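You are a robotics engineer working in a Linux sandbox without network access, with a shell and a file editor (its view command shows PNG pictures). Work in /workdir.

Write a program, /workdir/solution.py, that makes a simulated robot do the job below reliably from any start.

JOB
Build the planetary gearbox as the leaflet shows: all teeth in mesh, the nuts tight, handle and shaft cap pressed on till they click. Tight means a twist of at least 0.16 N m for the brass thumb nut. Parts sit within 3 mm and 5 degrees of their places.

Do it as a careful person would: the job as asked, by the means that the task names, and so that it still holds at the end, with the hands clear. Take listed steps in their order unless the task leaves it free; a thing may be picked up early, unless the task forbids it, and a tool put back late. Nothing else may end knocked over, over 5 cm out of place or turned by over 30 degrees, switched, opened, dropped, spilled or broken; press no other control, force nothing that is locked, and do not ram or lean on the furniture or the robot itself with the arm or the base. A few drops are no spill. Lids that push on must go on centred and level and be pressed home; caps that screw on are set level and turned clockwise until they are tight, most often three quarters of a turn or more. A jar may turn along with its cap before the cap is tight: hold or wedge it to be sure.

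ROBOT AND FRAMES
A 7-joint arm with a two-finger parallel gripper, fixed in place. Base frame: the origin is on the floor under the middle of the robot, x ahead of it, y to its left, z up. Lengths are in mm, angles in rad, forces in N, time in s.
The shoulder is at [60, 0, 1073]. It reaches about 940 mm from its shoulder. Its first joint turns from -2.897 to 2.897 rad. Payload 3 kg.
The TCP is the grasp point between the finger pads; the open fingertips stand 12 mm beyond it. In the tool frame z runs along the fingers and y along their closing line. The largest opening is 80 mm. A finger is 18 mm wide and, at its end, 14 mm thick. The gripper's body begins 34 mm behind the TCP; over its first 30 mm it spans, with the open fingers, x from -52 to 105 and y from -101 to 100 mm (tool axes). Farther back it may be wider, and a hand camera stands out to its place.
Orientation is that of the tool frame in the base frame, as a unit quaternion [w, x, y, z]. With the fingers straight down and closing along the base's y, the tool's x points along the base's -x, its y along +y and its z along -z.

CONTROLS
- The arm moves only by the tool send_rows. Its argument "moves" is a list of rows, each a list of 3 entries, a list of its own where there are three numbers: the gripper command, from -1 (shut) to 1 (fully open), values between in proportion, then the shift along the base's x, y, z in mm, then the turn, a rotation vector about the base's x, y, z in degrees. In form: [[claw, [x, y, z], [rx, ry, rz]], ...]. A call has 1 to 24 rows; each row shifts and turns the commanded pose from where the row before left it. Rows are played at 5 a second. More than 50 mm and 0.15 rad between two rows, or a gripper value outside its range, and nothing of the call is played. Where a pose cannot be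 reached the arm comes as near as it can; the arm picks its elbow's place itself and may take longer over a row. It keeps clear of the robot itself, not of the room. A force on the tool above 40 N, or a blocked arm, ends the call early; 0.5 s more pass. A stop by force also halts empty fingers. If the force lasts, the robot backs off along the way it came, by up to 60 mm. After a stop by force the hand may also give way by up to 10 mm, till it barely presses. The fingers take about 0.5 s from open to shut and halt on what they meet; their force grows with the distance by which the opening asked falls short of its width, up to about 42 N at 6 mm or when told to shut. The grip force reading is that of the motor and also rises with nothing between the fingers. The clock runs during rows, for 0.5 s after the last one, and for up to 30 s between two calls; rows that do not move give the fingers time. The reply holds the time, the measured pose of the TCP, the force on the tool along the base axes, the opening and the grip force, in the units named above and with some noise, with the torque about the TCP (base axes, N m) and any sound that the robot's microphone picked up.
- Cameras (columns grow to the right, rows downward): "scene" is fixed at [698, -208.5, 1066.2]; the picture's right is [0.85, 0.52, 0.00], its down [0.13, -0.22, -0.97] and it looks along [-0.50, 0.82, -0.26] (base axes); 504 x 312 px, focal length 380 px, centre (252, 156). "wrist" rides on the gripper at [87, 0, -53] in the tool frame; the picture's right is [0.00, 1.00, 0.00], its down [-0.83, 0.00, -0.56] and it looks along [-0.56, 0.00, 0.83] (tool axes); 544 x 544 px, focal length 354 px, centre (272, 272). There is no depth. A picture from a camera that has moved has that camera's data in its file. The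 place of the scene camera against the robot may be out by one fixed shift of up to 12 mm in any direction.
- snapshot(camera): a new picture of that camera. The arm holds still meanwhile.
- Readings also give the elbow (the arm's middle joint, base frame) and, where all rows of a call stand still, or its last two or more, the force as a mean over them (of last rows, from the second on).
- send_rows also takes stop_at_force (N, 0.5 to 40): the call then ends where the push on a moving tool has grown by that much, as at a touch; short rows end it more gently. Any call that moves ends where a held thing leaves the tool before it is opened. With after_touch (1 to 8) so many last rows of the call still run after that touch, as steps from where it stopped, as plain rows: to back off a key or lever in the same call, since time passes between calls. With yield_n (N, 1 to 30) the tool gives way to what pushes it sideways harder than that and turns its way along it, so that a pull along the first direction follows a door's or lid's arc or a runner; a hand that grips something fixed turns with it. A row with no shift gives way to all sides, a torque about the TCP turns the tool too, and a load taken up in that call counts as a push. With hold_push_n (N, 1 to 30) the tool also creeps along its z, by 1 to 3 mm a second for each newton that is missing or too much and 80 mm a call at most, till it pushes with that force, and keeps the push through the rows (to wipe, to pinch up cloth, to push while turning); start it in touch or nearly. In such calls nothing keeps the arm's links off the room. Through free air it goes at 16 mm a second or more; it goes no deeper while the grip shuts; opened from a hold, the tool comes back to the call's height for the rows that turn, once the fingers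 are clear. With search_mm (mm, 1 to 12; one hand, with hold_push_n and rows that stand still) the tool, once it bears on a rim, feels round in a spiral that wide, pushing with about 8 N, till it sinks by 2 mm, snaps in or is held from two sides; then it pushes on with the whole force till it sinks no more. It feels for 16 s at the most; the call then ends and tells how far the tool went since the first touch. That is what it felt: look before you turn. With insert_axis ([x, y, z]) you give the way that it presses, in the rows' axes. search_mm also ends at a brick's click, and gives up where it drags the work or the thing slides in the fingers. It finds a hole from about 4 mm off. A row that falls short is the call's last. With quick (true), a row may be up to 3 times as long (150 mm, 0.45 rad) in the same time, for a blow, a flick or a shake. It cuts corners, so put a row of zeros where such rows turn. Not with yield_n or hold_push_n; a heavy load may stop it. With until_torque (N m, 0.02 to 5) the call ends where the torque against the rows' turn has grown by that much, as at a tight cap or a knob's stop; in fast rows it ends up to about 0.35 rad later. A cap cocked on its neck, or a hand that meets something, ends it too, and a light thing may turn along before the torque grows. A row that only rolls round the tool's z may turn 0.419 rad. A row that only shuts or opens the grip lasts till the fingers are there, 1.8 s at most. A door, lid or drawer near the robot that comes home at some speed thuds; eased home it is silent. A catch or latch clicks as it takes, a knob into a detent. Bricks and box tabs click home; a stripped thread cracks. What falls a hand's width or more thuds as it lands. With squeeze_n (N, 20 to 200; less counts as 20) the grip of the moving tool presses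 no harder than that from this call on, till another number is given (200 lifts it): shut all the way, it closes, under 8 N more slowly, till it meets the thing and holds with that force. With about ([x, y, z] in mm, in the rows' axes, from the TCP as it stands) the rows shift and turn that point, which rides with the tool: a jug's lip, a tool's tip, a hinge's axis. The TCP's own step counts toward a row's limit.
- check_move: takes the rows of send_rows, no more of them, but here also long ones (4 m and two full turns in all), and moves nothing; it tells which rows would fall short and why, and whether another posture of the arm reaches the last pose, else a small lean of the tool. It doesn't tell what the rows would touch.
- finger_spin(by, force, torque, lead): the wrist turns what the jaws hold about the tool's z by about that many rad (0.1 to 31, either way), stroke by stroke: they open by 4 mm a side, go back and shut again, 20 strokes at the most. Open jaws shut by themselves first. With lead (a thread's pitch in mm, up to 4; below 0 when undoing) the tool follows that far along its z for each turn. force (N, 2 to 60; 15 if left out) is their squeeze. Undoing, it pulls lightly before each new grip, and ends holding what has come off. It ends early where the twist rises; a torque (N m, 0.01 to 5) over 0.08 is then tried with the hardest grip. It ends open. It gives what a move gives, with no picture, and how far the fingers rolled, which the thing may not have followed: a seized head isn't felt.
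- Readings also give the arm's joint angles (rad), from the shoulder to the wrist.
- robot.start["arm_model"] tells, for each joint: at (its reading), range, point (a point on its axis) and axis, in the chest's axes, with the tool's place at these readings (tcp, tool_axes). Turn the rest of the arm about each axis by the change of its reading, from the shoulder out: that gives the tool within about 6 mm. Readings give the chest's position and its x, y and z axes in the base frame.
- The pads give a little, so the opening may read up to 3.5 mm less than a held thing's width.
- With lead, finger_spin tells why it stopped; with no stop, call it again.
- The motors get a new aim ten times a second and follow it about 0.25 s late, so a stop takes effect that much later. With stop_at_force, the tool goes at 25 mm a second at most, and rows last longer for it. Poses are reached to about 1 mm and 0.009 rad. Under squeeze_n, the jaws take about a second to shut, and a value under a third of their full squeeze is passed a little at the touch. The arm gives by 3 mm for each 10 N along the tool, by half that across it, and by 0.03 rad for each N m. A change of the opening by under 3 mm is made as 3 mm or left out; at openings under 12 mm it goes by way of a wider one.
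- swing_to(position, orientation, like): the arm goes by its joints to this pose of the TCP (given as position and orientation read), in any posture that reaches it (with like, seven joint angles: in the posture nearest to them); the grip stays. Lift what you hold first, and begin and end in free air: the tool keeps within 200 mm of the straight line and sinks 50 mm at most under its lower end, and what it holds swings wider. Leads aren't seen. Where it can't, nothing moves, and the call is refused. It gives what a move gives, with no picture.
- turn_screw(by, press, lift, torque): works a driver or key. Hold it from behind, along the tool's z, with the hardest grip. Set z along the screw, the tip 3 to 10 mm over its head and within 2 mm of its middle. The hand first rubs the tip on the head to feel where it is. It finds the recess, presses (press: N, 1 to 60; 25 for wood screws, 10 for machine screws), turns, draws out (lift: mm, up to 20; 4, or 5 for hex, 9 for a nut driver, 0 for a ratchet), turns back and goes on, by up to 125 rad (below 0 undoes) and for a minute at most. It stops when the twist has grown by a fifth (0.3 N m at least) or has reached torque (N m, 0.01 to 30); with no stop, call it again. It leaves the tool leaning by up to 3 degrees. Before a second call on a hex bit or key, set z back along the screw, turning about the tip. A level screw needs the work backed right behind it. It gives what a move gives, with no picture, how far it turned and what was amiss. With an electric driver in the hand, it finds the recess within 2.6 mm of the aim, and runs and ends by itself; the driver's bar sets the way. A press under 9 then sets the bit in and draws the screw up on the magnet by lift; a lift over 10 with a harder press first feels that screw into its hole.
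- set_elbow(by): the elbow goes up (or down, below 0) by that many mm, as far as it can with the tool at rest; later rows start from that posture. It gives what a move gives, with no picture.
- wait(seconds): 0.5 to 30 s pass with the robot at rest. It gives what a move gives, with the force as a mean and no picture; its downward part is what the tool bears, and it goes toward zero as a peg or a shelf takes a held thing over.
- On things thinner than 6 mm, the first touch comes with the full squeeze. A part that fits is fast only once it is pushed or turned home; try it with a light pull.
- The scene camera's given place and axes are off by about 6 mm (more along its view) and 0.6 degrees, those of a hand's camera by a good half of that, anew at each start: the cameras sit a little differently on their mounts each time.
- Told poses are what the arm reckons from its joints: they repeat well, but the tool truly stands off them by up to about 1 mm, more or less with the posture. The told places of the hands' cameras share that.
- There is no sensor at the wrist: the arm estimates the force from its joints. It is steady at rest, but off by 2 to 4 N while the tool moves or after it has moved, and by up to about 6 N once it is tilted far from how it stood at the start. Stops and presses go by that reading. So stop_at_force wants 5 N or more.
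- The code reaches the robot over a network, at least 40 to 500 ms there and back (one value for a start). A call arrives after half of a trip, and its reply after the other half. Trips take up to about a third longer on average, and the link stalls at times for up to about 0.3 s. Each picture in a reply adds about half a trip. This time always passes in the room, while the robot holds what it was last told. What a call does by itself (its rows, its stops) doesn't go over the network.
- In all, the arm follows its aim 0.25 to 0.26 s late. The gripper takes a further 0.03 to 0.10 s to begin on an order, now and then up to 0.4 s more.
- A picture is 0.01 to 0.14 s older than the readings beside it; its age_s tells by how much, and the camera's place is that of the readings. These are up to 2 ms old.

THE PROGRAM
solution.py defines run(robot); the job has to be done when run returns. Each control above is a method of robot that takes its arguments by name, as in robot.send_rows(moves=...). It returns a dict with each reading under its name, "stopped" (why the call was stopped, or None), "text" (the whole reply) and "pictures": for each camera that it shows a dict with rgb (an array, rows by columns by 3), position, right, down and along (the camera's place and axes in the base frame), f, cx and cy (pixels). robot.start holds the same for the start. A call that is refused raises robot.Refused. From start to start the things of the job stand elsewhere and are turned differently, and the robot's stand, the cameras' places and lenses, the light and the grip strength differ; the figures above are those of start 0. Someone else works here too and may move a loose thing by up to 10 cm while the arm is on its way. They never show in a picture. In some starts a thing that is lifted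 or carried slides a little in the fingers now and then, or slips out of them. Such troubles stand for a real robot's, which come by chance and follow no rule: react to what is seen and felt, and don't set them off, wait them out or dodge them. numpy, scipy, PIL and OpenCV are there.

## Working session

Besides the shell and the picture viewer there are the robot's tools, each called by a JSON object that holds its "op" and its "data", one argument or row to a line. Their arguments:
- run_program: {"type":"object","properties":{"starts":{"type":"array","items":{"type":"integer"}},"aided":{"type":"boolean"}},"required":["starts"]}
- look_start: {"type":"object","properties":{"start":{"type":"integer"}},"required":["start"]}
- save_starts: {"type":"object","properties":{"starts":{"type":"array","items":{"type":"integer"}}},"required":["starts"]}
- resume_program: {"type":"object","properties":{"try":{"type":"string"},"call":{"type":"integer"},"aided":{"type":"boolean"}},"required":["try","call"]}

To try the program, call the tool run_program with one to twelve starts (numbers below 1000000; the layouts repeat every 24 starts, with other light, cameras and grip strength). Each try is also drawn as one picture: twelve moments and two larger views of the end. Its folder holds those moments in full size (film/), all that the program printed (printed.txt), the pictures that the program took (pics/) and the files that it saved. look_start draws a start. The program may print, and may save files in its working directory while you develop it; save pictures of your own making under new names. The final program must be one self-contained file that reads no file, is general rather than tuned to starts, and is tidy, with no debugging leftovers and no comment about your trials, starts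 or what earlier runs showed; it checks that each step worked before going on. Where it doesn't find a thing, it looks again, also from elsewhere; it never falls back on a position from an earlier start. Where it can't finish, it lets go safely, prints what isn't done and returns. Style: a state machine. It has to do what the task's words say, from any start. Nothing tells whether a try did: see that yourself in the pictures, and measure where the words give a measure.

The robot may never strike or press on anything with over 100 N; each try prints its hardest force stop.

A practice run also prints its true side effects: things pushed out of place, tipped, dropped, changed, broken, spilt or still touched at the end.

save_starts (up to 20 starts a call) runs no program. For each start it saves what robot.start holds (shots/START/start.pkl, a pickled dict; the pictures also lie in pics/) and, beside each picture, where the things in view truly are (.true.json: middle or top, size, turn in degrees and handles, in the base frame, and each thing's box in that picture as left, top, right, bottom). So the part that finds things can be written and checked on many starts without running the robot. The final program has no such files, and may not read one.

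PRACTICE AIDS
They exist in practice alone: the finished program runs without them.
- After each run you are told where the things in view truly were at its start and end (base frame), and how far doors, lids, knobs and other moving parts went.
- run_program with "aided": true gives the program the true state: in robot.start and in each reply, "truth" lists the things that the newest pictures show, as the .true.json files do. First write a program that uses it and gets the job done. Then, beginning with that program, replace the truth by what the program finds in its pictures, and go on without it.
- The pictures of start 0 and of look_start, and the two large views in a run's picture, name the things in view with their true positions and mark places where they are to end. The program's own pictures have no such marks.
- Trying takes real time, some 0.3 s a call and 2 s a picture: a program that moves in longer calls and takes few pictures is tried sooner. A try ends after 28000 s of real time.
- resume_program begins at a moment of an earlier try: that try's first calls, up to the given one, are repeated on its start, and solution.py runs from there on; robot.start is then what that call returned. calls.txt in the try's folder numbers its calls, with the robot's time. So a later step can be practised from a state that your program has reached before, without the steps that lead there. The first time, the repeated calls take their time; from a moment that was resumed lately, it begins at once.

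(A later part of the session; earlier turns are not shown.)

{"op": "run_program", "data": {
  "starts": [0,1,2,3,4,5,6,7,8,9,10,11]
}}

```text
start 0: the simulator could not run this start; take another

start 1: the simulator could not run this start; take another

start 2: the simulator could not run this start; take another

start 3: the program ran to its end; ended at 47 s after 34 calls; force stops 0; side effects: none; picture: runs/007_start3/film.png
truly, at the start (base frame, mm): gearbox foot middle [491.0, 598.0, 783.0], turned 53.0 degrees; thrust collar middle [248.0, 583.0, 752.0], turned 166.0 degrees; planet carrier middle [368.0, 705.0, 760.0], turned 122.0 degrees; ring gear middle [256.0, 844.0, 755.0], turned 145.0 degrees; planet bearing middle [158.0, 780.0, 755.0], turned -45.0 degrees; planet gear middle [91.0, 747.0, 760.0], turned -19.0 degrees; planet bearing middle [197.0, 741.0, 755.0], turned -45.0 degrees; planet gear middle [168.0, 677.0, 760.0], turned -45.0 degrees; planet bearing middle [235.0, 702.0, 755.0], turned -45.0 degrees; planet gear middle [221.0, 624.0, 760.0], turned -45.0 degrees; sun gear middle [675.0, 543.0, 773.0], turned 140.0 degrees; gearbox bridge middle [731.0, 402.0, 758.0], turned -41.0 degrees; spacer sleeve middle [552.0, 335.0, 755.0], turned -135.0 degrees; spacer sleeve middle [591.0, 459.0, 755.0], turned 74.0 degrees; spacer sleeve middle [497.0, 394.0, 755.0], turned 125.0 degrees; gearbox crank middle [668.0, 287.0, 760.0], turned -41.0 degrees
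truly, at the end (base frame, mm): gearbox foot middle [491.0, 598.0, 783.0], turned 53.0 degrees; thrust collar middle [248.0, 583.0, 752.0], turned 166.0 degrees; planet carrier middle [368.0, 705.0, 760.0], turned 122.0 degrees; ring gear middle [256.0, 844.0, 755.0], turned 145.0 degrees; planet bearing middle [158.0, 780.0, 755.0], turned -45.0 degrees; planet gear middle [91.0, 747.0, 760.0], turned -19.0 degrees; planet bearing middle [197.0, 741.0, 755.0], turned -45.0 degrees; planet gear middle [168.0, 677.0, 760.0], turned -45.0 degrees; planet bearing middle [235.0, 702.0, 755.0], turned -45.0 degrees; planet gear middle [221.0, 624.0, 760.0], turned -45.0 degrees; sun gear middle [675.0, 543.0, 773.0], turned 140.0 degrees; gearbox bridge middle [731.0, 402.0, 758.0], turned -41.0 degrees; spacer sleeve middle [552.0, 335.0, 755.0], turned -135.0 degrees; spacer sleeve middle [591.0, 459.0, 755.0], turned 74.0 degrees; spacer sleeve middle [497.0, 394.0, 755.0], turned 125.0 degrees; gearbox crank middle [668.0, 287.0, 760.0], turned -41.0 degrees
20 parts

start 4: the simulator could not run this start; take another

start 5: the program ran to its end; ended at 49 s after 34 calls; force stops 0; side effects: none; picture: runs/007_start5/film.png
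truly, at the start (base frame, mm): gearbox foot middle [399.0, 561.0, 783.0], turned 144.0 degrees; thrust collar middle [210.0, 695.0, 752.0], turned -39.0 degrees; planet carrier middle [280.0, 732.0, 766.0], turned 135.0 degrees; ring gear middle [168.0, 800.0, 755.0], turned -45.0 degrees; planet gear middle [-23.0, 759.0, 752.0], turned 148.0 degrees; planet bearing middle [91.0, 706.0, 755.0], turned -45.0 degrees; planet gear middle [62.0, 642.0, 760.0], turned -45.0 degrees; planet bearing middle [130.0, 667.0, 755.0], turned -45.0 degrees; planet gear middle [96.0, 581.0, 760.0], turned 87.0 degrees; sun gear middle [576.0, 486.0, 773.0], turned 151.0 degrees; gearbox bridge middle [616.0, 362.0, 758.0], turned -45.0 degrees; spacer sleeve middle [436.0, 416.0, 755.0], turned 137.0 degrees; spacer sleeve middle [474.0, 208.0, 755.0], turned -87.0 degrees; spacer sleeve middle [512.0, 400.0, 755.0], turned 77.0 degrees; gearbox crank middle [545.0, 252.0, 760.0], turned -45.0 degrees; brass thumb nut middle [475.0, 265.0, 754.0], turned -52.0 degrees
truly, at the end (base frame, mm): gearbox foot middle [399.0, 561.0, 783.0], turned 144.0 degrees; thrust collar middle [210.0, 695.0, 752.0], turned -39.0 degrees; planet carrier middle [280.0, 732.0, 766.0], turned 135.0 degrees; ring gear middle [168.0, 800.0, 755.0], turned -45.0 degrees; planet bearing middle [52.0, 745.0, 755.0], turned -45.0 degrees; planet gear middle [-23.0, 759.0, 752.0], turned 148.0 degrees; planet bearing middle [91.0, 706.0, 755.0], turned -45.0 degrees; planet gear middle [62.0, 642.0, 760.0], turned -45.0 degrees; planet bearing middle [130.0, 667.0, 755.0], turned -45.0 degrees; planet gear middle [96.0, 581.0, 760.0], turned 87.0 degrees; sun gear middle [576.0, 486.0, 773.0],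 turned 151.0 degrees; gearbox bridge middle [616.0, 362.0, 758.0], turned -45.0 degrees; spacer sleeve middle [436.0, 416.0, 755.0], turned 137.0 degrees; spacer sleeve middle [474.0, 208.0, 755.0], turned -87.0 degrees; spacer sleeve middle [512.0, 400.0, 755.0], turned 77.0 degrees; gearbox crank middle [545.0, 252.0, 760.0], turned -45.0 degrees
20 parts

start 6: the program ran to its end; ended at 48 s after 34 calls; force stops 0; side effects: none; picture: runs/007_start6/film.png
truly, at the start (base frame, mm): gearbox foot middle [366.0, 479.0, 783.0], turned -45.0 degrees; thrust collar middle [194.0, 537.0, 752.0], turned -116.0 degrees; planet carrier middle [243.0, 617.0, 760.0], turned 161.0 degrees; ring gear middle [142.0, 763.0, 755.0], turned 37.0 degrees; planet bearing middle [52.0, 674.0, 755.0], turned -45.0 degrees; planet gear middle [-11.0, 715.0, 752.0], turned 173.0 degrees; planet bearing middle [91.0, 635.0, 755.0], turned -45.0 degrees; planet gear middle [1.0, 585.0, 760.0], turned 119.0 degrees; planet bearing middle [129.0, 596.0, 755.0], turned -45.0 degrees; planet gear middle [102.0, 498.0, 760.0], turned 141.0 degrees; sun gear middle [526.0, 385.0, 773.0], turned 24.0 degrees; gearbox bridge middle [616.0, 291.0, 758.0], turned -45.0 degrees; spacer sleeve middle [420.0, 273.0, 755.0], turned -29.0 degrees; spacer sleeve middle [447.0, 355.0, 755.0], turned 116.0 degrees; spacer sleeve middle [434.0, 313.0, 755.0], turned 120.0 degrees; gearbox crank middle [544.0, 181.0, 760.0], turned -45.0 degrees
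truly, at the end (base frame, mm): gearbox foot middle [366.0, 479.0, 783.0], turned -45.0 degrees; thrust collar middle [194.0, 537.0, 752.0], turned -116.0 degrees; planet carrier middle [243.0, 617.0, 760.0], turned 161.0 degrees; ring gear middle [142.0, 763.0, 755.0], turned 37.0 degrees; planet bearing middle [52.0, 674.0, 755.0], turned -45.0 degrees; planet gear middle [-11.0, 715.0, 752.0], turned 173.0 degrees; planet bearing middle [91.0, 635.0, 755.0], turned -45.0 degrees; planet gear middle [1.0, 585.0, 760.0], turned 119.0 degrees; planet bearing middle [129.0, 596.0, 755.0], turned -45.0 degrees; planet gear middle [102.0, 498.0, 760.0], turned 141.0 degrees; sun gear middle [526.0, 385.0, 773.0], turned 24.0 degrees; gearbox bridge middle [616.0, 291.0, 758.0], turned -45.0 degrees; spacer sleeve middle [420.0, 273.0, 755.0], turned -29.0 degrees; spacer sleeve middle [447.0, 355.0, 755.0], turned 116.0 degrees; spacer sleeve middle [434.0, 313.0, 755.0], turned 120.0 degrees; gearbox crank middle [544.0, 181.0, 760.0], turned -45.0 degrees
20 parts

start 7: the simulator could not run this start; take another

start 8: the program ran to its end; ended at 16 s after 9 calls; force stops 0; side effects: none; picture: runs/007_start8/film.png
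truly, at the start (base frame, mm): gearbox foot middle [381.0, 433.0, 783.0], turned 120.0 degrees; thrust collar middle [241.0, 516.0, 752.0], turned -78.0 degrees; planet carrier middle [283.0, 579.0, 760.0], turned -48.0 degrees; ring gear middle [203.0, 694.0, 755.0], turned -45.0 degrees; planet bearing middle [87.0, 638.0, 755.0], turned -45.0 degrees; planet gear middle [32.0, 679.0, 752.0], turned -146.0 degrees; planet bearing middle [126.0, 600.0, 755.0], turned -45.0 degrees; planet gear middle [74.0, 511.0, 760.0], turned -75.0 degrees; planet bearing middle [165.0, 561.0, 755.0], turned -45.0 degrees; planet gear middle [183.0, 494.0, 760.0], turned 70.0 degrees; sun gear middle [578.0, 366.0, 773.0], turned -45.0 degrees; gearbox bridge middle [652.0, 255.0, 758.0], turned -45.0 degrees; spacer sleeve middle [466.0, 218.0, 755.0], turned 163.0 degrees; spacer sleeve middle [458.0, 299.0, 755.0], turned -54.0 degrees; spacer sleeve middle [561.0, 411.0, 755.0], turned -13.0 degrees; gearbox crank middle [586.0, 112.0, 760.0], turned -39.0 degrees
truly, at the end (base frame, mm): gearbox foot middle [381.0, 433.0, 783.0], turned 120.0 degrees; thrust collar middle [241.0, 516.0, 752.0], turned -78.0 degrees; planet carrier middle [283.0, 579.0, 760.0], turned -48.0 degrees; ring gear middle [203.0, 694.0, 755.0], turned -45.0 degrees; planet bearing middle [87.0, 638.0, 755.0], turned -45.0 degrees; planet gear middle [32.0, 679.0, 752.0], turned -146.0 degrees; planet bearing middle [126.0, 600.0, 755.0], turned -45.0 degrees; planet gear middle [74.0, 511.0, 760.0], turned -75.0 degrees; planet bearing middle [165.0, 561.0, 755.0], turned -45.0 degrees; planet gear middle [183.0, 494.0, 760.0], turned 70.0 degrees; sun gear middle [578.0, 366.0, 773.0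], turned -45.0 degrees; gearbox bridge middle [652.0, 255.0, 758.0], turned -45.0 degrees; spacer sleeve middle [466.0, 218.0, 755.0], turned 163.0 degrees; spacer sleeve middle [458.0, 299.0, 755.0], turned -54.0 degrees; spacer sleeve middle [561.0, 411.0, 755.0], turned -13.0 degrees; gearbox crank middle [586.0, 112.0, 760.0], turned -39.0 degrees
Stopped: the arm does not get where it should
0 parts

start 9: the simulator could not run this start; take another

start 10: the program ran to its end; ended at 59 s after 34 calls; force stops 0; side effects: none; picture: runs/007_start10/film.png
truly, at the start (base frame, mm): gearbox foot middle [343.0, 598.0, 783.0], turned -48.0 degrees; thrust collar middle [104.0, 597.0, 752.0], turned -81.0 degrees; planet carrier middle [268.0, 780.0, 760.0], turned -116.0 degrees; ring gear middle [141.0, 850.0, 755.0], turned -47.0 degrees; planet gear middle [-61.0, 791.0, 757.0], turned 166.0 degrees; planet gear middle [75.0, 644.0, 760.0], turned 125.0 degrees; planet gear middle [169.0, 718.0, 760.0], turned -72.0 degrees; sun gear middle [438.0, 494.0, 773.0], turned 61.0 degrees; gearbox bridge middle [581.0, 397.0, 758.0], turned -45.0 degrees; spacer sleeve middle [384.0, 419.0, 755.0], turned -45.0 degrees; spacer sleeve middle [352.0, 403.0, 755.0], turned -51.0 degrees; spacer sleeve middle [485.0, 214.0, 755.0], turned -3.0 degrees; gearbox crank middle [459.0, 315.0, 760.0], turned 147.0 degrees; brass thumb nut middle [323.0, 334.0, 754.0], turned 48.0 degrees; brass thumb nut middle [380.0, 324.0, 754.0], turned -45.0 degrees; brass thumb nut middle [417.0, 243.0, 754.0], turned 179.0 degrees
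truly, at the end (base frame, mm): gearbox foot middle [343.0, 598.0, 783.0], turned -48.0 degrees; thrust collar middle [104.0, 597.0, 752.0], turned -81.0 degrees; planet carrier middle [268.0, 780.0, 760.0], turned -116.0 degrees; ring gear middle [141.0, 850.0, 755.0], turned -47.0 degrees; planet gear middle [-61.0, 791.0, 757.0], turned 166.0 degrees; planet gear middle [75.0, 644.0, 760.0], turned 125.0 degrees; planet bearing middle [99.0, 718.0, 755.0], turned -47.0 degrees; planet gear middle [169.0, 718.0, 760.0], turned -72.0 degrees; sun gear middle [438.0, 494.0, 773.0], turned 61.0 degrees; gearbox bridge middle [581.0, 397.0, 758.0], turned -45.0 degrees; spacer sleeve middle [384.0, 419.0, 755.0], turned -45.0 degrees; spacer sleeve middle [352.0, 403.0, 755.0], turned -51.0 degrees; spacer sleeve middle [485.0, 214.0, 755.0], turned -3.0 degrees; gearbox crank middle [459.0, 315.0, 760.0], turned 147.0 degrees; brass thumb nut middle [323.0, 334.0, 754.0], turned 48.0 degrees; brass thumb nut middle [380.0, 324.0, 754.0], turned -45.0 degrees
20 parts

start 11: the simulator could not run this start; take another
```

```bash
cd /workdir; ls; ls dev runs; wc -l dev/m*.py; free -m
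```

```text
dev
pics
runs
shots
solution.py
start0
dev:
build.py
cal0.pkl
colstat.py
core.py
devhead.py
fit0.pkl
label.py
labels.pkl
lib0.py
m1_geometry.py
m2_shape.py
m3_parts.py
m4_vision.py
m4b_search.py
m4c_clutter.py
m5_arm.py
m6_plan.py
m7_job.py
mont.py
rv.py
shapefit.py
t1.py
t10.py
t11.py
t12.py
t13.py
t2.py
t3.py
t4.py
t5.py
t6.py
t7.py
t8.py
t9.py
x1.py
x2.py
x3.py

runs:
002_start0
003_start0
004_start0
004_start1
004_start10
004_start11
004_start2
004_start3
004_start4
004_start5
004_start6
004_start7
004_start8
004_start9
005_start0
006_start0
007_start0
007_start1
007_start10
007_start11
007_start2
007_start3
007_start4
007_start5
007_start6
007_start7
007_start8
007_start9
   98 dev/m1_geometry.py
  125 dev/m2_shape.py
  137 dev/m3_parts.py
  265 dev/m4_vision.py
  132 dev/m4b_search.py
   84 dev/m4c_clutter.py
  115 dev/m5_arm.py
  188 dev/m6_plan.py
  686 dev/m7_job.py
    6 dev/mont.py
 1836 total
               total        used        free      shared  buff/cache   available
Mem:            3984         349        3475          13         378        3635
Swap:              0           0           0
```

```bash
cd /workdir; cat dev/m7_job.py
```

```text
# ----------------------------------------------------------------------------------------------
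# The job, as a state machine: each state is a method that returns the next one.
# ----------------------------------------------------------------------------------------------

SURE, LIKELY = 0.5, 0.36
NUT_TWIST, PRESS_FORCE = 0.25, 29


class Dropped(Exception):
    """The part has left the fingers."""


class Stuck(Exception):
    """The job cannot go on."""


class Part:
    """A loose part, and the grasps that have failed on it."""

    def __init__(self, kind, pose):
        self.kind, self.pose = kind, pose
        self.failed, self.ends_known = [], kind.shape not in (CAP, HANDLE)

    @property
    def middle(self):
        return apply(self.pose, self.kind.shape.middle)


class Job:
    def __init__(self, robot):
        self.robot, self.arm = robot, Arm(robot)
        self.box = self.room = None
        self.loose = []
        self.part = self.grasp = self.width = None  # the part in work, the tool's pose on it and its width there
        self.held = None  # the part's pose in the tool frame while it is in the fingers
        self.last_seen = None
        self.setbacks = self.misses = 0

    def run(self):
        state = self.find_foot
        while state:
            note("=====", state.__name__, self.box and self.box.done < len(self.box.steps) and self.box.step.kind.name, self.arm.reply["clock"])  # dev
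            try:
                state = state()
            except Dropped:
                note("DROPPED")  # dev
                self.held, self.last_seen = None, self.arm.pose[:3, 3]
                state = self.search
            except (Stuck, self.robot.Refused) as reason:
                print("Stopped:", reason)
                state = self.withdraw if state != self.withdraw else self.report

    # --- States: finding things ---------------------------------------------------------------

    def find_foot(self):
        """Finds the foot, from the scene picture or by looking round, and calibrates the hand camera on it."""
        arm = self.arm
        sight_fingers(arm.camera, [View(self.robot.start["pictures"]["wrist"], arm.camera, arm.gap)])
        scene = View(self.robot.start["pictures"]["scene"], Camera(), None)
        places = [foot[:3, 3] for foot in self.feet_in(scene, arm.shoulder, 900, 30)[:2]]
        for place in places + [arm.around(640, bearing, TABLE) for bearing in (45, 0, 90, -45, 135, -90)]:
            self.go(self.over(place, 220, 0, -10, 70))
            view = arm.look()
            for foot in self.feet_in(view, place, 330, 9)[:2]:
                foot, _ = best_of(FOOT, [foot @ turn("z", a) for a in range(-60, 60, 3)], grid(4, 1), [view])
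                foot, share = fit(FOOT, foot, [view], [4, 4, 2, 0.5, 0.5, 3])
                if share > SURE:
                    self.box = Gearbox(level(foot))
                    return self.survey
        raise Stuck("the foot was not found")

    def survey(self):
        """Looks at the foot from four sides and over the table on both sides of it."""
        arm, centre = self.arm, self.box.foot[:3, 3]
        close = []
        for roll, opening in ((150, 60), (70, 25), (-70, 45), (0, 80)):
            arm.opening = opening
            self.go(self.over(centre, 160, roll, 0, 10))
            close.append(arm.look())
        sight_fingers(arm.camera, close)
        self.box.foot = calibrate(arm.camera, close, self.box.foot)
        rim = apply(self.box.foot, [polar(r, a) for r in (98, 104) for a in range(0, 360, 6)])
        arm.camera.white = np.median(np.vstack([v.read(v.project(rim[v.shows(rim)])) for v in close]), 0)
        views = self.sweep(((-110, -15, (-130, -260, -380)), (20, -5, (-320, -170, 0, 170, 320, 440)), (-110, -15, (370, 250, 130))))
        self.box.foot = calibrate(arm.camera, close + [v for v in views if v.shows(centre)], self.box.foot)
        note("FOOT", self.box.foot[:3, 3], yaw_of(self.box.foot), "mount", difference(arm.camera.mount, NOMINAL_MOUNT), arm.camera.white)  # dev
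        self.room = Surroundings(close + views, self.box.foot)
        for kind in KINDS.values():
            self.detect(kind, views, centre, 560, [self.room.table + BOARD + min(0.6 * kind.shape.top, 16)])
        return self.choose

    def search(self):
        """Looks for a part that was dropped or moved: first where it was last seen, then all over the table."""
        self.setback("it cannot be found")
        arm, kind, centre = self.arm, self.box.step.kind, self.last_seen
        self.loose = [part for part in self.loose if part is not self.part]
        arm.opening = 80
        views = []
        for radius, stands in ((150, ((150, -50, 0, 30), (190, 40, -15, 40), (150, 0, -15, 110))),
                               (240, ((200, -80, 0, 0), (200, 80, 0, 0), (220, 0, -20, 160)))):
            for height, roll, lean, back in stands if centre is not None else ():
                self.go(self.over(centre, height, roll, lean, back))
                views.append(arm.look())
            if views:
                self.locate_gearbox(views)
                if self.detect(kind, views, centre, radius, self.room.table + np.arange(8, 90, 12), True):
                    return self.choose
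        for rows in (((-110, -15, (-380, -260, -130, 130, 250, 370)), (20, -5, (440, 320, 170, 0, -170, -320))),
                     ((-190, -15, (-480, -330, -180, 0, 180, 330, 480)), (-40, -5, (580, 500, -450, -540)))):
            views += self.sweep(rows)
            self.locate_gearbox(views)
            if self.detect(kind, views, self.box.foot[:3, 3], 660, self.room.table + np.array([8, 20, 40]), True):
                return self.choose
        raise Stuck(f"no {kind.name} was found")

    # --- States: taking a part ----------------------------------------------------------------

    def choose(self):
        """Picks the loose part for the next step, and a grasp that suits its seat too."""
        if self.box.done == len(self.box.steps):
            return self.inspect
        parts = [part for part in self.loose if part.kind is self.box.step.kind]
        if not parts:
            self.part = self.last_seen = None
            return self.search
        for part in parts:
            if self.is_seated(part.pose):
                self.loose.remove(part)
                return self.finish(part.pose)
        plans = [(plan, part) for part in parts for plan in [self.plan(part)] if plan]
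        if not plans:
            raise Stuck(f"the hand cannot get at the {parts[0].kind.name}")
        (_, self.grasp, self.width), self.part = min(plans, key=lambda item: item[0][0])
        return self.approach if self.part.ends_known else self.tell_ends

    def tell_ends(self):
        """Finds out at which end of the cap or the handle the hole is."""
        arm, part = self.arm, self.part
        shape, ends = part.kind.shape, {}
        arm.opening = 80
        for height, outward in ((shape.top, 1), (0, -1)):
            normal = outward * part.pose[:3, 2]
            stands = [self.aimed(part.middle, 135, yaw, lean) for yaw in range(0, 360, 15) for lean in (0, -15)]
            stands = [(unit(apply(tool, NOMINAL_MOUNT[:3, 3]) - part.middle) @ normal - abs(arm.posture(tool)[3]) / 2000, tool)
                      for tool in stands if self.reaches(tool) and overlap(tool, hand_boxes(80), self.obstacles(), 8) < -5]
            facing, tool = max(stands, key=lambda stand: stand[0], default=(0, None))
            if facing > 0.35:
                self.go(tool)
                view = arm.look()
                if not self.resight(view):
                    return self.search
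                if part.pose[:3, 2] @ normal * outward < 0.9:
                    self.setback("it keeps moving")
                    return self.choose
                ends[outward] = hollowness(view, part.pose, height)
        note("ENDS", ends)  # dev
        if ends.get(1, 0.2) > ends.get(-1, 0.2):
            part.pose = tidied(part.kind, part.pose @ shift(2 * shape.middle) @ turn("x", 180))
        part.ends_known = True
        return self.choose

    def approach(self):
        """Looks at the part from above, comes down round it, looks again and shuts the fingers."""
        arm, part = self.arm, self.part
        kind, before = part.kind, part.pose
        arm.opening = min(80, self.width + 34)
        self.go(shift(0, 0, 48) @ self.grasp)
        views = [arm.look()]
        if not self.resight(views[0]):
            return self.search
        change = difference(part.pose, before)
        if np.linalg.norm(change[:3]) > 7 or np.linalg.norm(swing(part.pose[:3, 2], before[:3, 2])) > 9:
            self.setback("it keeps moving")
            return self.choose
        arm.opening = min(80, self.width + 13)
        arm.trim(shift(0, 0, 32) @ self.grasp_now(before))
        if arm.trim(shift(0, 0, 5) @ self.grasp_now(before), 4, stop_at_force=8):
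            views.append(arm.look())
            tilt = 0.4 if tilt_of(part.pose) < 2 else 3
            part.pose, share = fit(kind.shape, part.pose, views, [2, 2, 2, tilt, tilt, 3 if kind.period or tilt > 1 else 0.01],
                                   self.neighbours(part))
            note("DOWN", difference(part.pose, before), share); mark(views[1], "down", [(kind.shape, part.pose)])  # dev
            if share < LIKELY - 0.06:
                self.last_seen = part.middle
                arm.rise(40)
                return self.search
            if arm.trim(self.grasp_now(before), 2.5, stop_at_force=8) or arm.pose[2, 3] - self.grasp_now(before)[2, 3] < 1.5:
                return self.take
        self.setback("the fingers meet something on their way to it")
        part.failed.append(self.grasp)
        arm.rise(40)
        return self.choose

    def take(self):
        """Shuts the fingers on the part and lifts it."""
        arm, part = self.arm, self.part
        held = inverse(arm.pose) @ part.pose
        pinched = apply(inverse(part.pose) @ self.grasp, np.zeros(3))
        arm.grip(0)
        if not -5 < arm.gap - self.width < 3:
            part.failed.append(self.grasp)
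            self.last_seen = part.middle
            arm.grip(self.width + 13)
            arm.rise(40)
            return self.search
        self.held = held if part.kind.period > 60 and abs(apply(held, pinched)[1]) > 3 else shift(0, -apply(held, pinched)[1], 0) @ held
        self.loose.remove(part)
        self.misses = 0
        arm.rise(14, 4)
        self.check_grip()
        return self.carry

    # --- States: putting it in its place ------------------------------------------------------

    def carry(self):
        """Takes the part to above its seat, high enough to clear the gearbox wherever that may stand."""
        arm, step = self.arm, self.box.step
        place = self.placing(self.held, self.width)
        if not place:
            return self.set_down
        tool = self.box.seat(step, place[1]) @ inverse(self.held)
        self.go(shift(0, 0, 94 - step.height) @ tool)
        return self.align

    def align(self):
        """Measures the seat and the held part in one picture, and brings the part just over the seat."""
        arm, box, step = self.arm, self.box, self.box.step
        view = arm.look()
        if not box.measure([view], [(step.kind.shape, view.tool @ self.held)]):
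            self.setback("the gearbox cannot be made out")
            self.refind_gearbox()
            return self.carry
        if not self.resight_held(view):
            self.setback("it does not sit well in the fingers")
            return self.set_down
        mark(view, "align", box.bodies() + [(step.kind.shape, view.tool @ self.held)])  # dev
        place = self.placing(self.held, self.width, arm.pose)
        if not place:
            return self.set_down
        _, twist, self.drop = place
        self.seated_tool = box.seat(step, twist) @ inverse(self.held)
        offset = difference(arm.pose, self.seated_tool)
        note("OFFSET", offset, "drop", self.drop)  # dev
        if np.linalg.norm(offset[:2]) > 8 or np.linalg.norm(offset[3:]) > 10:
            self.setback("its seat keeps moving")
            return self.carry
        if offset[2] > step.depth + 22:
            arm.trim(shift(0, 0, offset[2] - 3) @ self.seated_tool)
            clear = arm.trim(shift(0, 0, step.depth + 7) @ self.seated_tool, 5, stop_at_force=10)
            self.check_grip()
            return self.align if clear else self.back_off
        for height in (4.5, 3, 2):
            arm.trim(shift(0, 0, step.depth + height) @ self.seated_tool)
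            self.check_grip()
            if apart(arm.pose, self.seated_tool) < 0.45:
                break
        return self.lower

    def lower(self):
        """Lets the part down onto its shaft, pin or posts, as far as the hand can follow it."""
        arm, step = self.arm, self.box.step
        shape, goal = step.kind.shape, self.seated_tool
        if self.misses >= 2:
            self.descend(step.depth - 3, 1.5, 6)
            if self.left() > step.depth - 2.5:
                arm.call("send_rows", moves=[[-1, [0, 0, 0], [0, 0, 0]]] * 2, hold_push_n=8, search_mm=3, insert_axis=[0, 0, -1])
                self.check_grip()
                goal = self.seated_tool = shift(*difference(arm.pose, goal)[:2], 0) @ goal
        else:
            self.descend(max(step.depth - 6, self.drop), 1.5, 8)
        if self.left() > step.depth - 2.5:
            return self.back_off
        if shape is NUT:
            return self.screw
        if shape in (CAP, HANDLE):
            return self.press
        centre = shift((goal @ self.held)[:3, 3])
        for twist in (0, 0, 4, -4, 8, -8, 12, -12) if step.ratio and step is not self.box.carrier else (0, 0):
            if twist:
                arm.rise(1.5)
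            self.seated_tool = centre @ turn("z", twist) @ inverse(centre) @ goal
            if twist:
                arm.trim(shift(0, 0, self.left()) @ self.seated_tool)
            self.descend(self.drop or -1, 3, 12)
            if self.left() < self.drop + 2.2:
                return self.release
        return self.back_off

    def back_off(self):
        """Lifts a part that did not go down, to look at it again."""
        self.setback("it does not go onto its seat")
        self.misses += 1
        self.arm.rise(max(self.box.step.depth + 8 - self.left(), 5), 5)
        self.check_grip()
        return self.align if self.misses < 4 else self.set_down

    def screw(self):
        """Runs the nut down its stud until it is tight."""
        arm = self.arm
        self.held = None
        for _ in range(6):
            reply = arm.call("finger_spin", by=25, force=15, torque=NUT_TWIST, lead=1.0)
            if reply["stopped"] or self.left() < -3:
                break
        arm.opening = arm.gap
        self.fastened = "torque" in (reply["stopped"] or "") and self.left() < 2.5
        return self.retreat

    def press(self):
< truncated lines 312-419 >
            self.go(self.over(self.box.foot[:3, 3], 200, roll, -10, 40))
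            views.append(self.arm.look())
        self.locate_gearbox(views)

    def detect(self, kind, views, centre, radius, heights, tumbled=False):
        """Adds to the loose parts those of a kind that the views show and that are not yet known."""
        wanted = kind.count - sum(item.kind is kind for item in self.loose + self.box.seated)
        known = self.box.bodies() + [(part.kind.shape, part.pose) for part in self.loose]
        taken = cloud([body for body in known if body[0] is not FOOT])
        found, tried = [], 0
        for point in propose(kind, views, centre, radius, heights):
            near = nearest_views(views, point)
            if (len(near) < 2 or self.room.covers(point) or not tumbled and apart(point, self.box.foot) < 95
                    or kind.period <= 60 and np.linalg.norm(taken - point, axis=1).min(initial=99) < 6):
                continue
            others = [body for body in known if apart(body[1], point) < body[0].radius + 110]
            pose, share = recognise(kind, near, point, others, tumbled)
            tried += 1
            if share > LIKELY and self.can_rest(kind, pose, taken):
                found.append((share, Part(kind, pose)))
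            note("  seen", kind.name, point, share, pose is not None and (pose[:3, 3], round(tilt_of(pose)), self.can_rest(kind, pose, taken)))  # dev
            if sum(share > 0.6 for share, _ in found) >= wanted or tried >= wanted + 6:
                break
        new = []
        for _, part in sorted(found, key=lambda item: -item[0]):
            if len(new) < wanted and all(np.linalg.norm(part.middle - other.middle) > 12 for other in new):
                new.append(part)
        self.loose += new
        note("DETECT", kind.name, [(p.pose[:3, 3], round(tilt_of(p.pose))) for p in new])  # dev
        return new

    def can_rest(self, kind, pose, taken):
        """Tells whether a pose is one that something supports, and no other part's place."""
        height, middle = lowest(kind.shape, pose) - self.room.table, apply(pose, kind.shape.middle)
        on_gearbox = apart(middle, self.box.foot) < 90 + kind.shape.radius
        inside = kind.shape.contains(apply(inverse(pose), taken)).sum()
        return -4 < height < (95 if on_gearbox else 30) and inside < 25

    def neighbours(self, part):
        bodies = self.box.bodies() + [(other.kind.shape, other.pose) for other in self.loose if other is not part]
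        return [body for body in bodies if apart(body[1], part.pose) < body[0].radius + 100]

    def resight(self, view):
        """Refines the pose of the part in work from near by. Tells whether it is still about there."""
        part, kind, others = self.part, self.part.kind, self.neighbours(self.part)
        self.last_seen = part.middle
        flat = tilt_of(part.pose) < 2.5
        pose, _ = best_of(kind.shape, [level(part.pose) if flat else part.pose], grid(5, 0.7), [view], others)
        tilt = 0.3 if flat else 4
        pose, share = fit(kind.shape, pose, [view], [2, 2, 1.5, tilt, tilt, 4 if kind.period or not flat else 0.01], others, 4)
        note("RESIGHT", difference(pose, part.pose), share, colour_score(kind, pose[None], [view])); mark(view, "hover", [(kind.shape, pose)])  # dev
        if share < LIKELY + 0.06:
            other, better = recognise(kind, [view], part.middle, others)
            if better > share + 0.08:
                pose, share, part.ends_known = other, better, kind.shape not in (CAP, HANDLE)
        part.pose = pose
        return share > LIKELY

    def resight_held(self, view):
        """Measures how the part sits in the fingers, which it may have slid in."""
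        kind, others = self.part.kind, self.box.bodies()
        spin = 2 if kind.period else 0.01
        expected = view.tool @ self.held
        pose, share = fit(kind.shape, expected, [view], [1, 0.5, 0.3, 1, 1, spin], others, 6, view.tool)
        change = difference(inverse(view.tool) @ pose, self.held)
        note("HELD", change, share)  # dev
        if share < LIKELY + 0.06 or np.linalg.norm(change[:3]) > 1.5 or np.linalg.norm(change[3:]) > 2.5:
            reach = 40 if kind.period <= 60 else 20
            turns = [view.tool @ shift(0, 0, 5) @ turn("y", a) @ shift(0, 0, -5) @ self.held for a in np.linspace(-reach, reach, 17)]
            shifts = np.array([(x, 0, z) for x in np.arange(-8, 8.1, 0.7) for z in np.arange(-8, 10.1, 0.7)]) @ view.tool[:3, :3].T
            slid, _ = best_of(kind.shape, turns, shifts, [view], others)
            slid, better = fit(kind.shape, slid, [view], [3, 0.7, 3, 2, 6, spin], others, 4, view.tool)
            note("SLID", difference(inverse(view.tool) @ slid, self.held), better)  # dev
            if better > share + 0.02:
                pose, share = slid, better
        if share > 0.25:
            self.held = inverse(view.tool) @ pose
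        return share > 0.25

    def is_seated(self, pose):
        step = self.box.step
        error = inverse(self.box.seat(step)) @ tidied(step.kind, pose)
        return np.linalg.norm(error[:2, 3]) < 2.2 and abs(error[2, 3]) < 2.2 and tilt_of(error) < 4.5

    # --- Planning -----------------------------------------------------------------------------

    def obstacles(self, but=None):
        bodies = self.box.bodies() + [(part.kind.shape, part.pose) for part in self.loose if part is not but]
        return np.vstack([cloud(bodies), self.room.points])

    def reaches(self, tool, spare=3):
        length, roll = self.arm.slack(tool)
        return length > spare and roll > 14

    def strain(self, tool):
        """A cost for poses that lean, or are near the end of the arm's reach or of the wrist's roll."""
        length, roll = self.arm.slack(tool)
        return (0.25 * tilt_of(tool @ FINGERS_DOWN) + 0.7 * max(0, 18 - length) + 0.2 * max(0, 40 - roll)
                + 0.02 * abs(self.arm.posture(tool)[3]))

    def plan(self, part):
        """The cheapest grasp on a part, as cost, pose of the tool and width."""
        points, own = self.obstacles(part), apply(part.pose, part.kind.shape.cloud)
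        points = points[np.abs(points[:, :2] - part.middle[:2]).max(1) < 300]
        options = [(self.strain(tool), tool, width) for tool, width in grasps(part.kind, part.pose)
                   if self.reaches(tool) and self.reaches(shift(0, 0, 60) @ tool)
                   and all(np.linalg.norm(difference(tool, failed) / [9, 9, 9, 25, 25, 25]) > 1 for failed in part.failed)]
        best, weighed = None, 0
        for cost, tool, width in sorted(options, key=lambda option: option[0]):
            if best and (cost > best[0] or weighed > 40):
                break
            boxes = hand_boxes(width + 13)
            margin = next((m for m in (9, 5, 2) if overlap(tool, boxes, points, m) < 0), None)
            if margin and underside(tool, BODY_BOXES) > self.room.table + BOARD and overlap(tool, BODY_BOXES, own, 2) < 0:
                held = inverse(tool) @ part.pose
                onward = self.placing(held, width) or self.resting(held, width, part.middle, part)
                weighed += part.kind.period > 0 or tilt_of(part.pose) > 25 or 8
                if onward and (not best or cost + 9 - margin + onward[0] < best[0]):
                    best = cost + 9 - margin + onward[0], tool, width
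        note("PLAN", part.kind.name, best and (round(best[0], 1), self.arm.posture(best[1])))  # dev
        return best

    def placing(self, held, width, near=None):
        """The cheapest way to seat a held part, as cost, twist and the height from which it has to slide down."""
        box, step = self.box, self.box.step
        points = np.vstack([cloud(box.bodies()), self.room.leaflet])
        boxes, options = hand_boxes(width + 6), []
        for twist, cost in box.twists():
            if near is not None and not step.kind.period:
                twist += wrap(yaw_of(inverse(box.seat(step)) @ near @ held), 15)
            tool = box.seat(step, twist) @ inverse(held)
            if tool[2, 2] < (-0.997 if step.kind.shape is NUT else -0.84) and self.reaches(tool, 0) and self.reaches(shift(0, 0, 70) @ tool, 0):
                if step.kind.shape is NUT:
                    cost += 0.1 * abs(self.arm.posture(tool)[3] - 75)
                if near is not None:
                    cost += 12 * (np.linalg.norm(difference(tool, near)[3:]) > 8)
                options.append((cost + self.strain(tool), twist, tool))
        best = None
        for cost, twist, tool in sorted(options, key=lambda option: option[0]):
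            if best and cost > best[0]:
                break
            drop = max(0.0, overlap(tool, boxes, points, 3))
            cost += drop + 0.2 * max(0.0, overlap(tool, boxes, points, 7) - drop)
            if drop < (step.depth - 9 if step.entry - step.height > 15 else 0.5) and (not best or cost < best[0]):
                best = cost, twist, drop
        return best

    def resting(self, held, width, near, part=None):
        """The cheapest way to put a held part down on a board, as cost and pose of the tool."""
        arm, room, kind = self.arm, self.room, (part or self.part).kind
        points = np.vstack([self.obstacles(part), room.boards + 2.5 * UP])
        tall = points[points[:, 2] > room.table + BOARD + 1]
        costs = (np.linalg.norm(room.spots[:, :2] - near[:2], axis=1) + 2 * np.abs(np.linalg.norm(room.spots[:, :2] - arm.shoulder[:2], axis=1) - 560)
                 - 4 * np.minimum(room.room, kind.shape.radius + 25))
        spots = []
        for spot in room.spots[np.argsort(costs)]:
            if all(apart(spot, other) > 50 for other in spots) and np.linalg.norm(tall[:, :2] - spot[:2], axis=1).min() > kind.shape.radius + 22:
                spots.append(spot)
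                if len(spots) == 3:
                    break
        options = []
        for spot, lean in itertools.product(spots, (0, 8, -8, 15, -15, 20, 24, -22, -30, -38, -45)):
            tilt = tilt_of(tidied(kind, hand(spot, 0, lean) @ held))
            for roll in range(-90, 181, 45):
                tool = hand(spot, arm.bearing(spot) + roll, lean)
                middle = apply(tool @ held, kind.shape.middle)
                tool = shift(*(spot - middle)[:2], spot[2] - lowest(kind.shape, tool @ held)) @ tool
                options.append((tilt + 0.3 * self.strain(tool), tool))
        best = None
        for cost, tool in sorted(options, key=lambda option: option[0]):
            if best and cost > best[0]:
                break
            if self.reaches(tool) and self.reaches(shift(0, 0, 60) @ tool):
                drop = max(0.0, overlap(tool, hand_boxes(width + 13), points, 3), room.table + BOARD + 1 - underside(tool, hand_boxes(20)))
                if drop < 8 and (not best or cost + 2 * drop < best[0]):
                    best = cost + 2 * drop, shift(0, 0, drop) @ tool
        return best and (best[0] + 80, best[1])

    def grasp_now(self, before):
        """The planned grasp, carried along from the part's earlier pose to its present one."""
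        return self.part.pose @ inverse(before) @ self.grasp

    def over(self, point, height, roll, lean, back):
        """A pose for looking at a point, at a height over the table and short of the point."""
        arm = self.arm
        bearing = arm.bearing(point)
        return hand(arm.around(np.clip(arm.range(point) - back, 380, 770), bearing, TABLE + height), bearing + roll, lean)

    @staticmethod
    def aimed(point, distance, yaw, lean):
        """The pose of the tool whose camera looks straight at a point."""
        return hand(point, yaw, lean) @ shift(-apply(NOMINAL_MOUNT, [0, 0, distance]))

    # --- Moving -------------------------------------------------------------------------------

    def go(self, goal):
        """Travels to a pose, as low as the hand and what it holds stay well clear of everything."""
        arm = self.arm
        for _ in range(3):
            route = arm.route(arm.aim, goal)
            rises = np.array([self.headroom(tool) for tool in route])
            heights = ndimage.maximum_filter1d(np.array([tool[2, 3] for tool in route]) + rises, 3)
            corners = [shift(0, 0, max(0, height - tool[2, 3])) @ tool for tool, height in zip(route, heights)]
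            if apart(arm.aim, goal) < 3 and len(route) == 2:
                corners = []
            arrived = arm.follow(corners + [goal])
            self.check_grip()
            if arrived:
                return
            arm.rise(30, 10)
        raise Stuck("the arm does not get where it should")

    def headroom(self, tool):
        """How far a pose on the way has to be raised."""
        if not self.room:
            return 0.0
        boxes = hand_boxes(max(self.arm.gap, self.arm.opening))
        if self.held is not None:
            boxes = np.vstack([boxes, box_round(self.part.kind.shape, self.held)])
        floor = self.room.table + BOARD + 8 + max([24] + [part.kind.shape.top for part in self.loose])
        if apart(tool, self.box.foot) < 105 + (self.part.kind.shape.radius * 2 if self.held is not None else 45):
            floor = self.room.table + 94
        return max(0.0, floor - underside(tool, boxes), overlap(tool, boxes, self.obstacles(), 12) + 6)

    def sweep(self, rows):
        """Takes pictures along arcs round the shoulder, each given by range, lean and lengths from the foot."""
        arm, centre, views = self.arm, self.box.foot[:3, 3], []
        for beyond, lean, lengths in rows:
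            distance = np.clip(arm.range(centre) + beyond, 380, 770)
            for length in lengths:
                bearing = arm.bearing(centre) + np.degrees(length / distance)
                self.go(hand(arm.around(distance, bearing, TABLE + 220), bearing, lean))
                views.append(arm.look())
        return views

    def left(self):
        """How far the tool still is above the pose in which the part is seated."""
        return self.arm.pose[2, 3] - self.seated_tool[2, 3]

    def descend(self, height, stride, force):
        if self.left() > height + 0.3:
            self.arm.trim(shift(0, 0, height) @ self.seated_tool, stride, stop_at_force=force)
            self.check_grip()

    def put_down(self, tool):
        arm = self.arm
        self.go(shift(0, 0, 12) @ tool)
        arm.trim(shift(0, 0, -1) @ tool, 2, stop_at_force=6)
        self.held = None
        arm.grip(self.width + 13)
        arm.rise(45, 10)

    def check_grip(self):
        if self.held is not None:
            self.last_held = self.held
            if self.arm.gap < min(self.width - 7, 10) or "left the tool" in (self.arm.reply["stopped"] or ""):
                raise Dropped

    def setback(self, reason):
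        self.setbacks += 1
        note("SETBACK", reason)  # dev
        if self.setbacks > 14:
            raise Stuck(f"{self.box.step.kind.name}: {reason}")


def run(robot):
    Job(robot).run()
```

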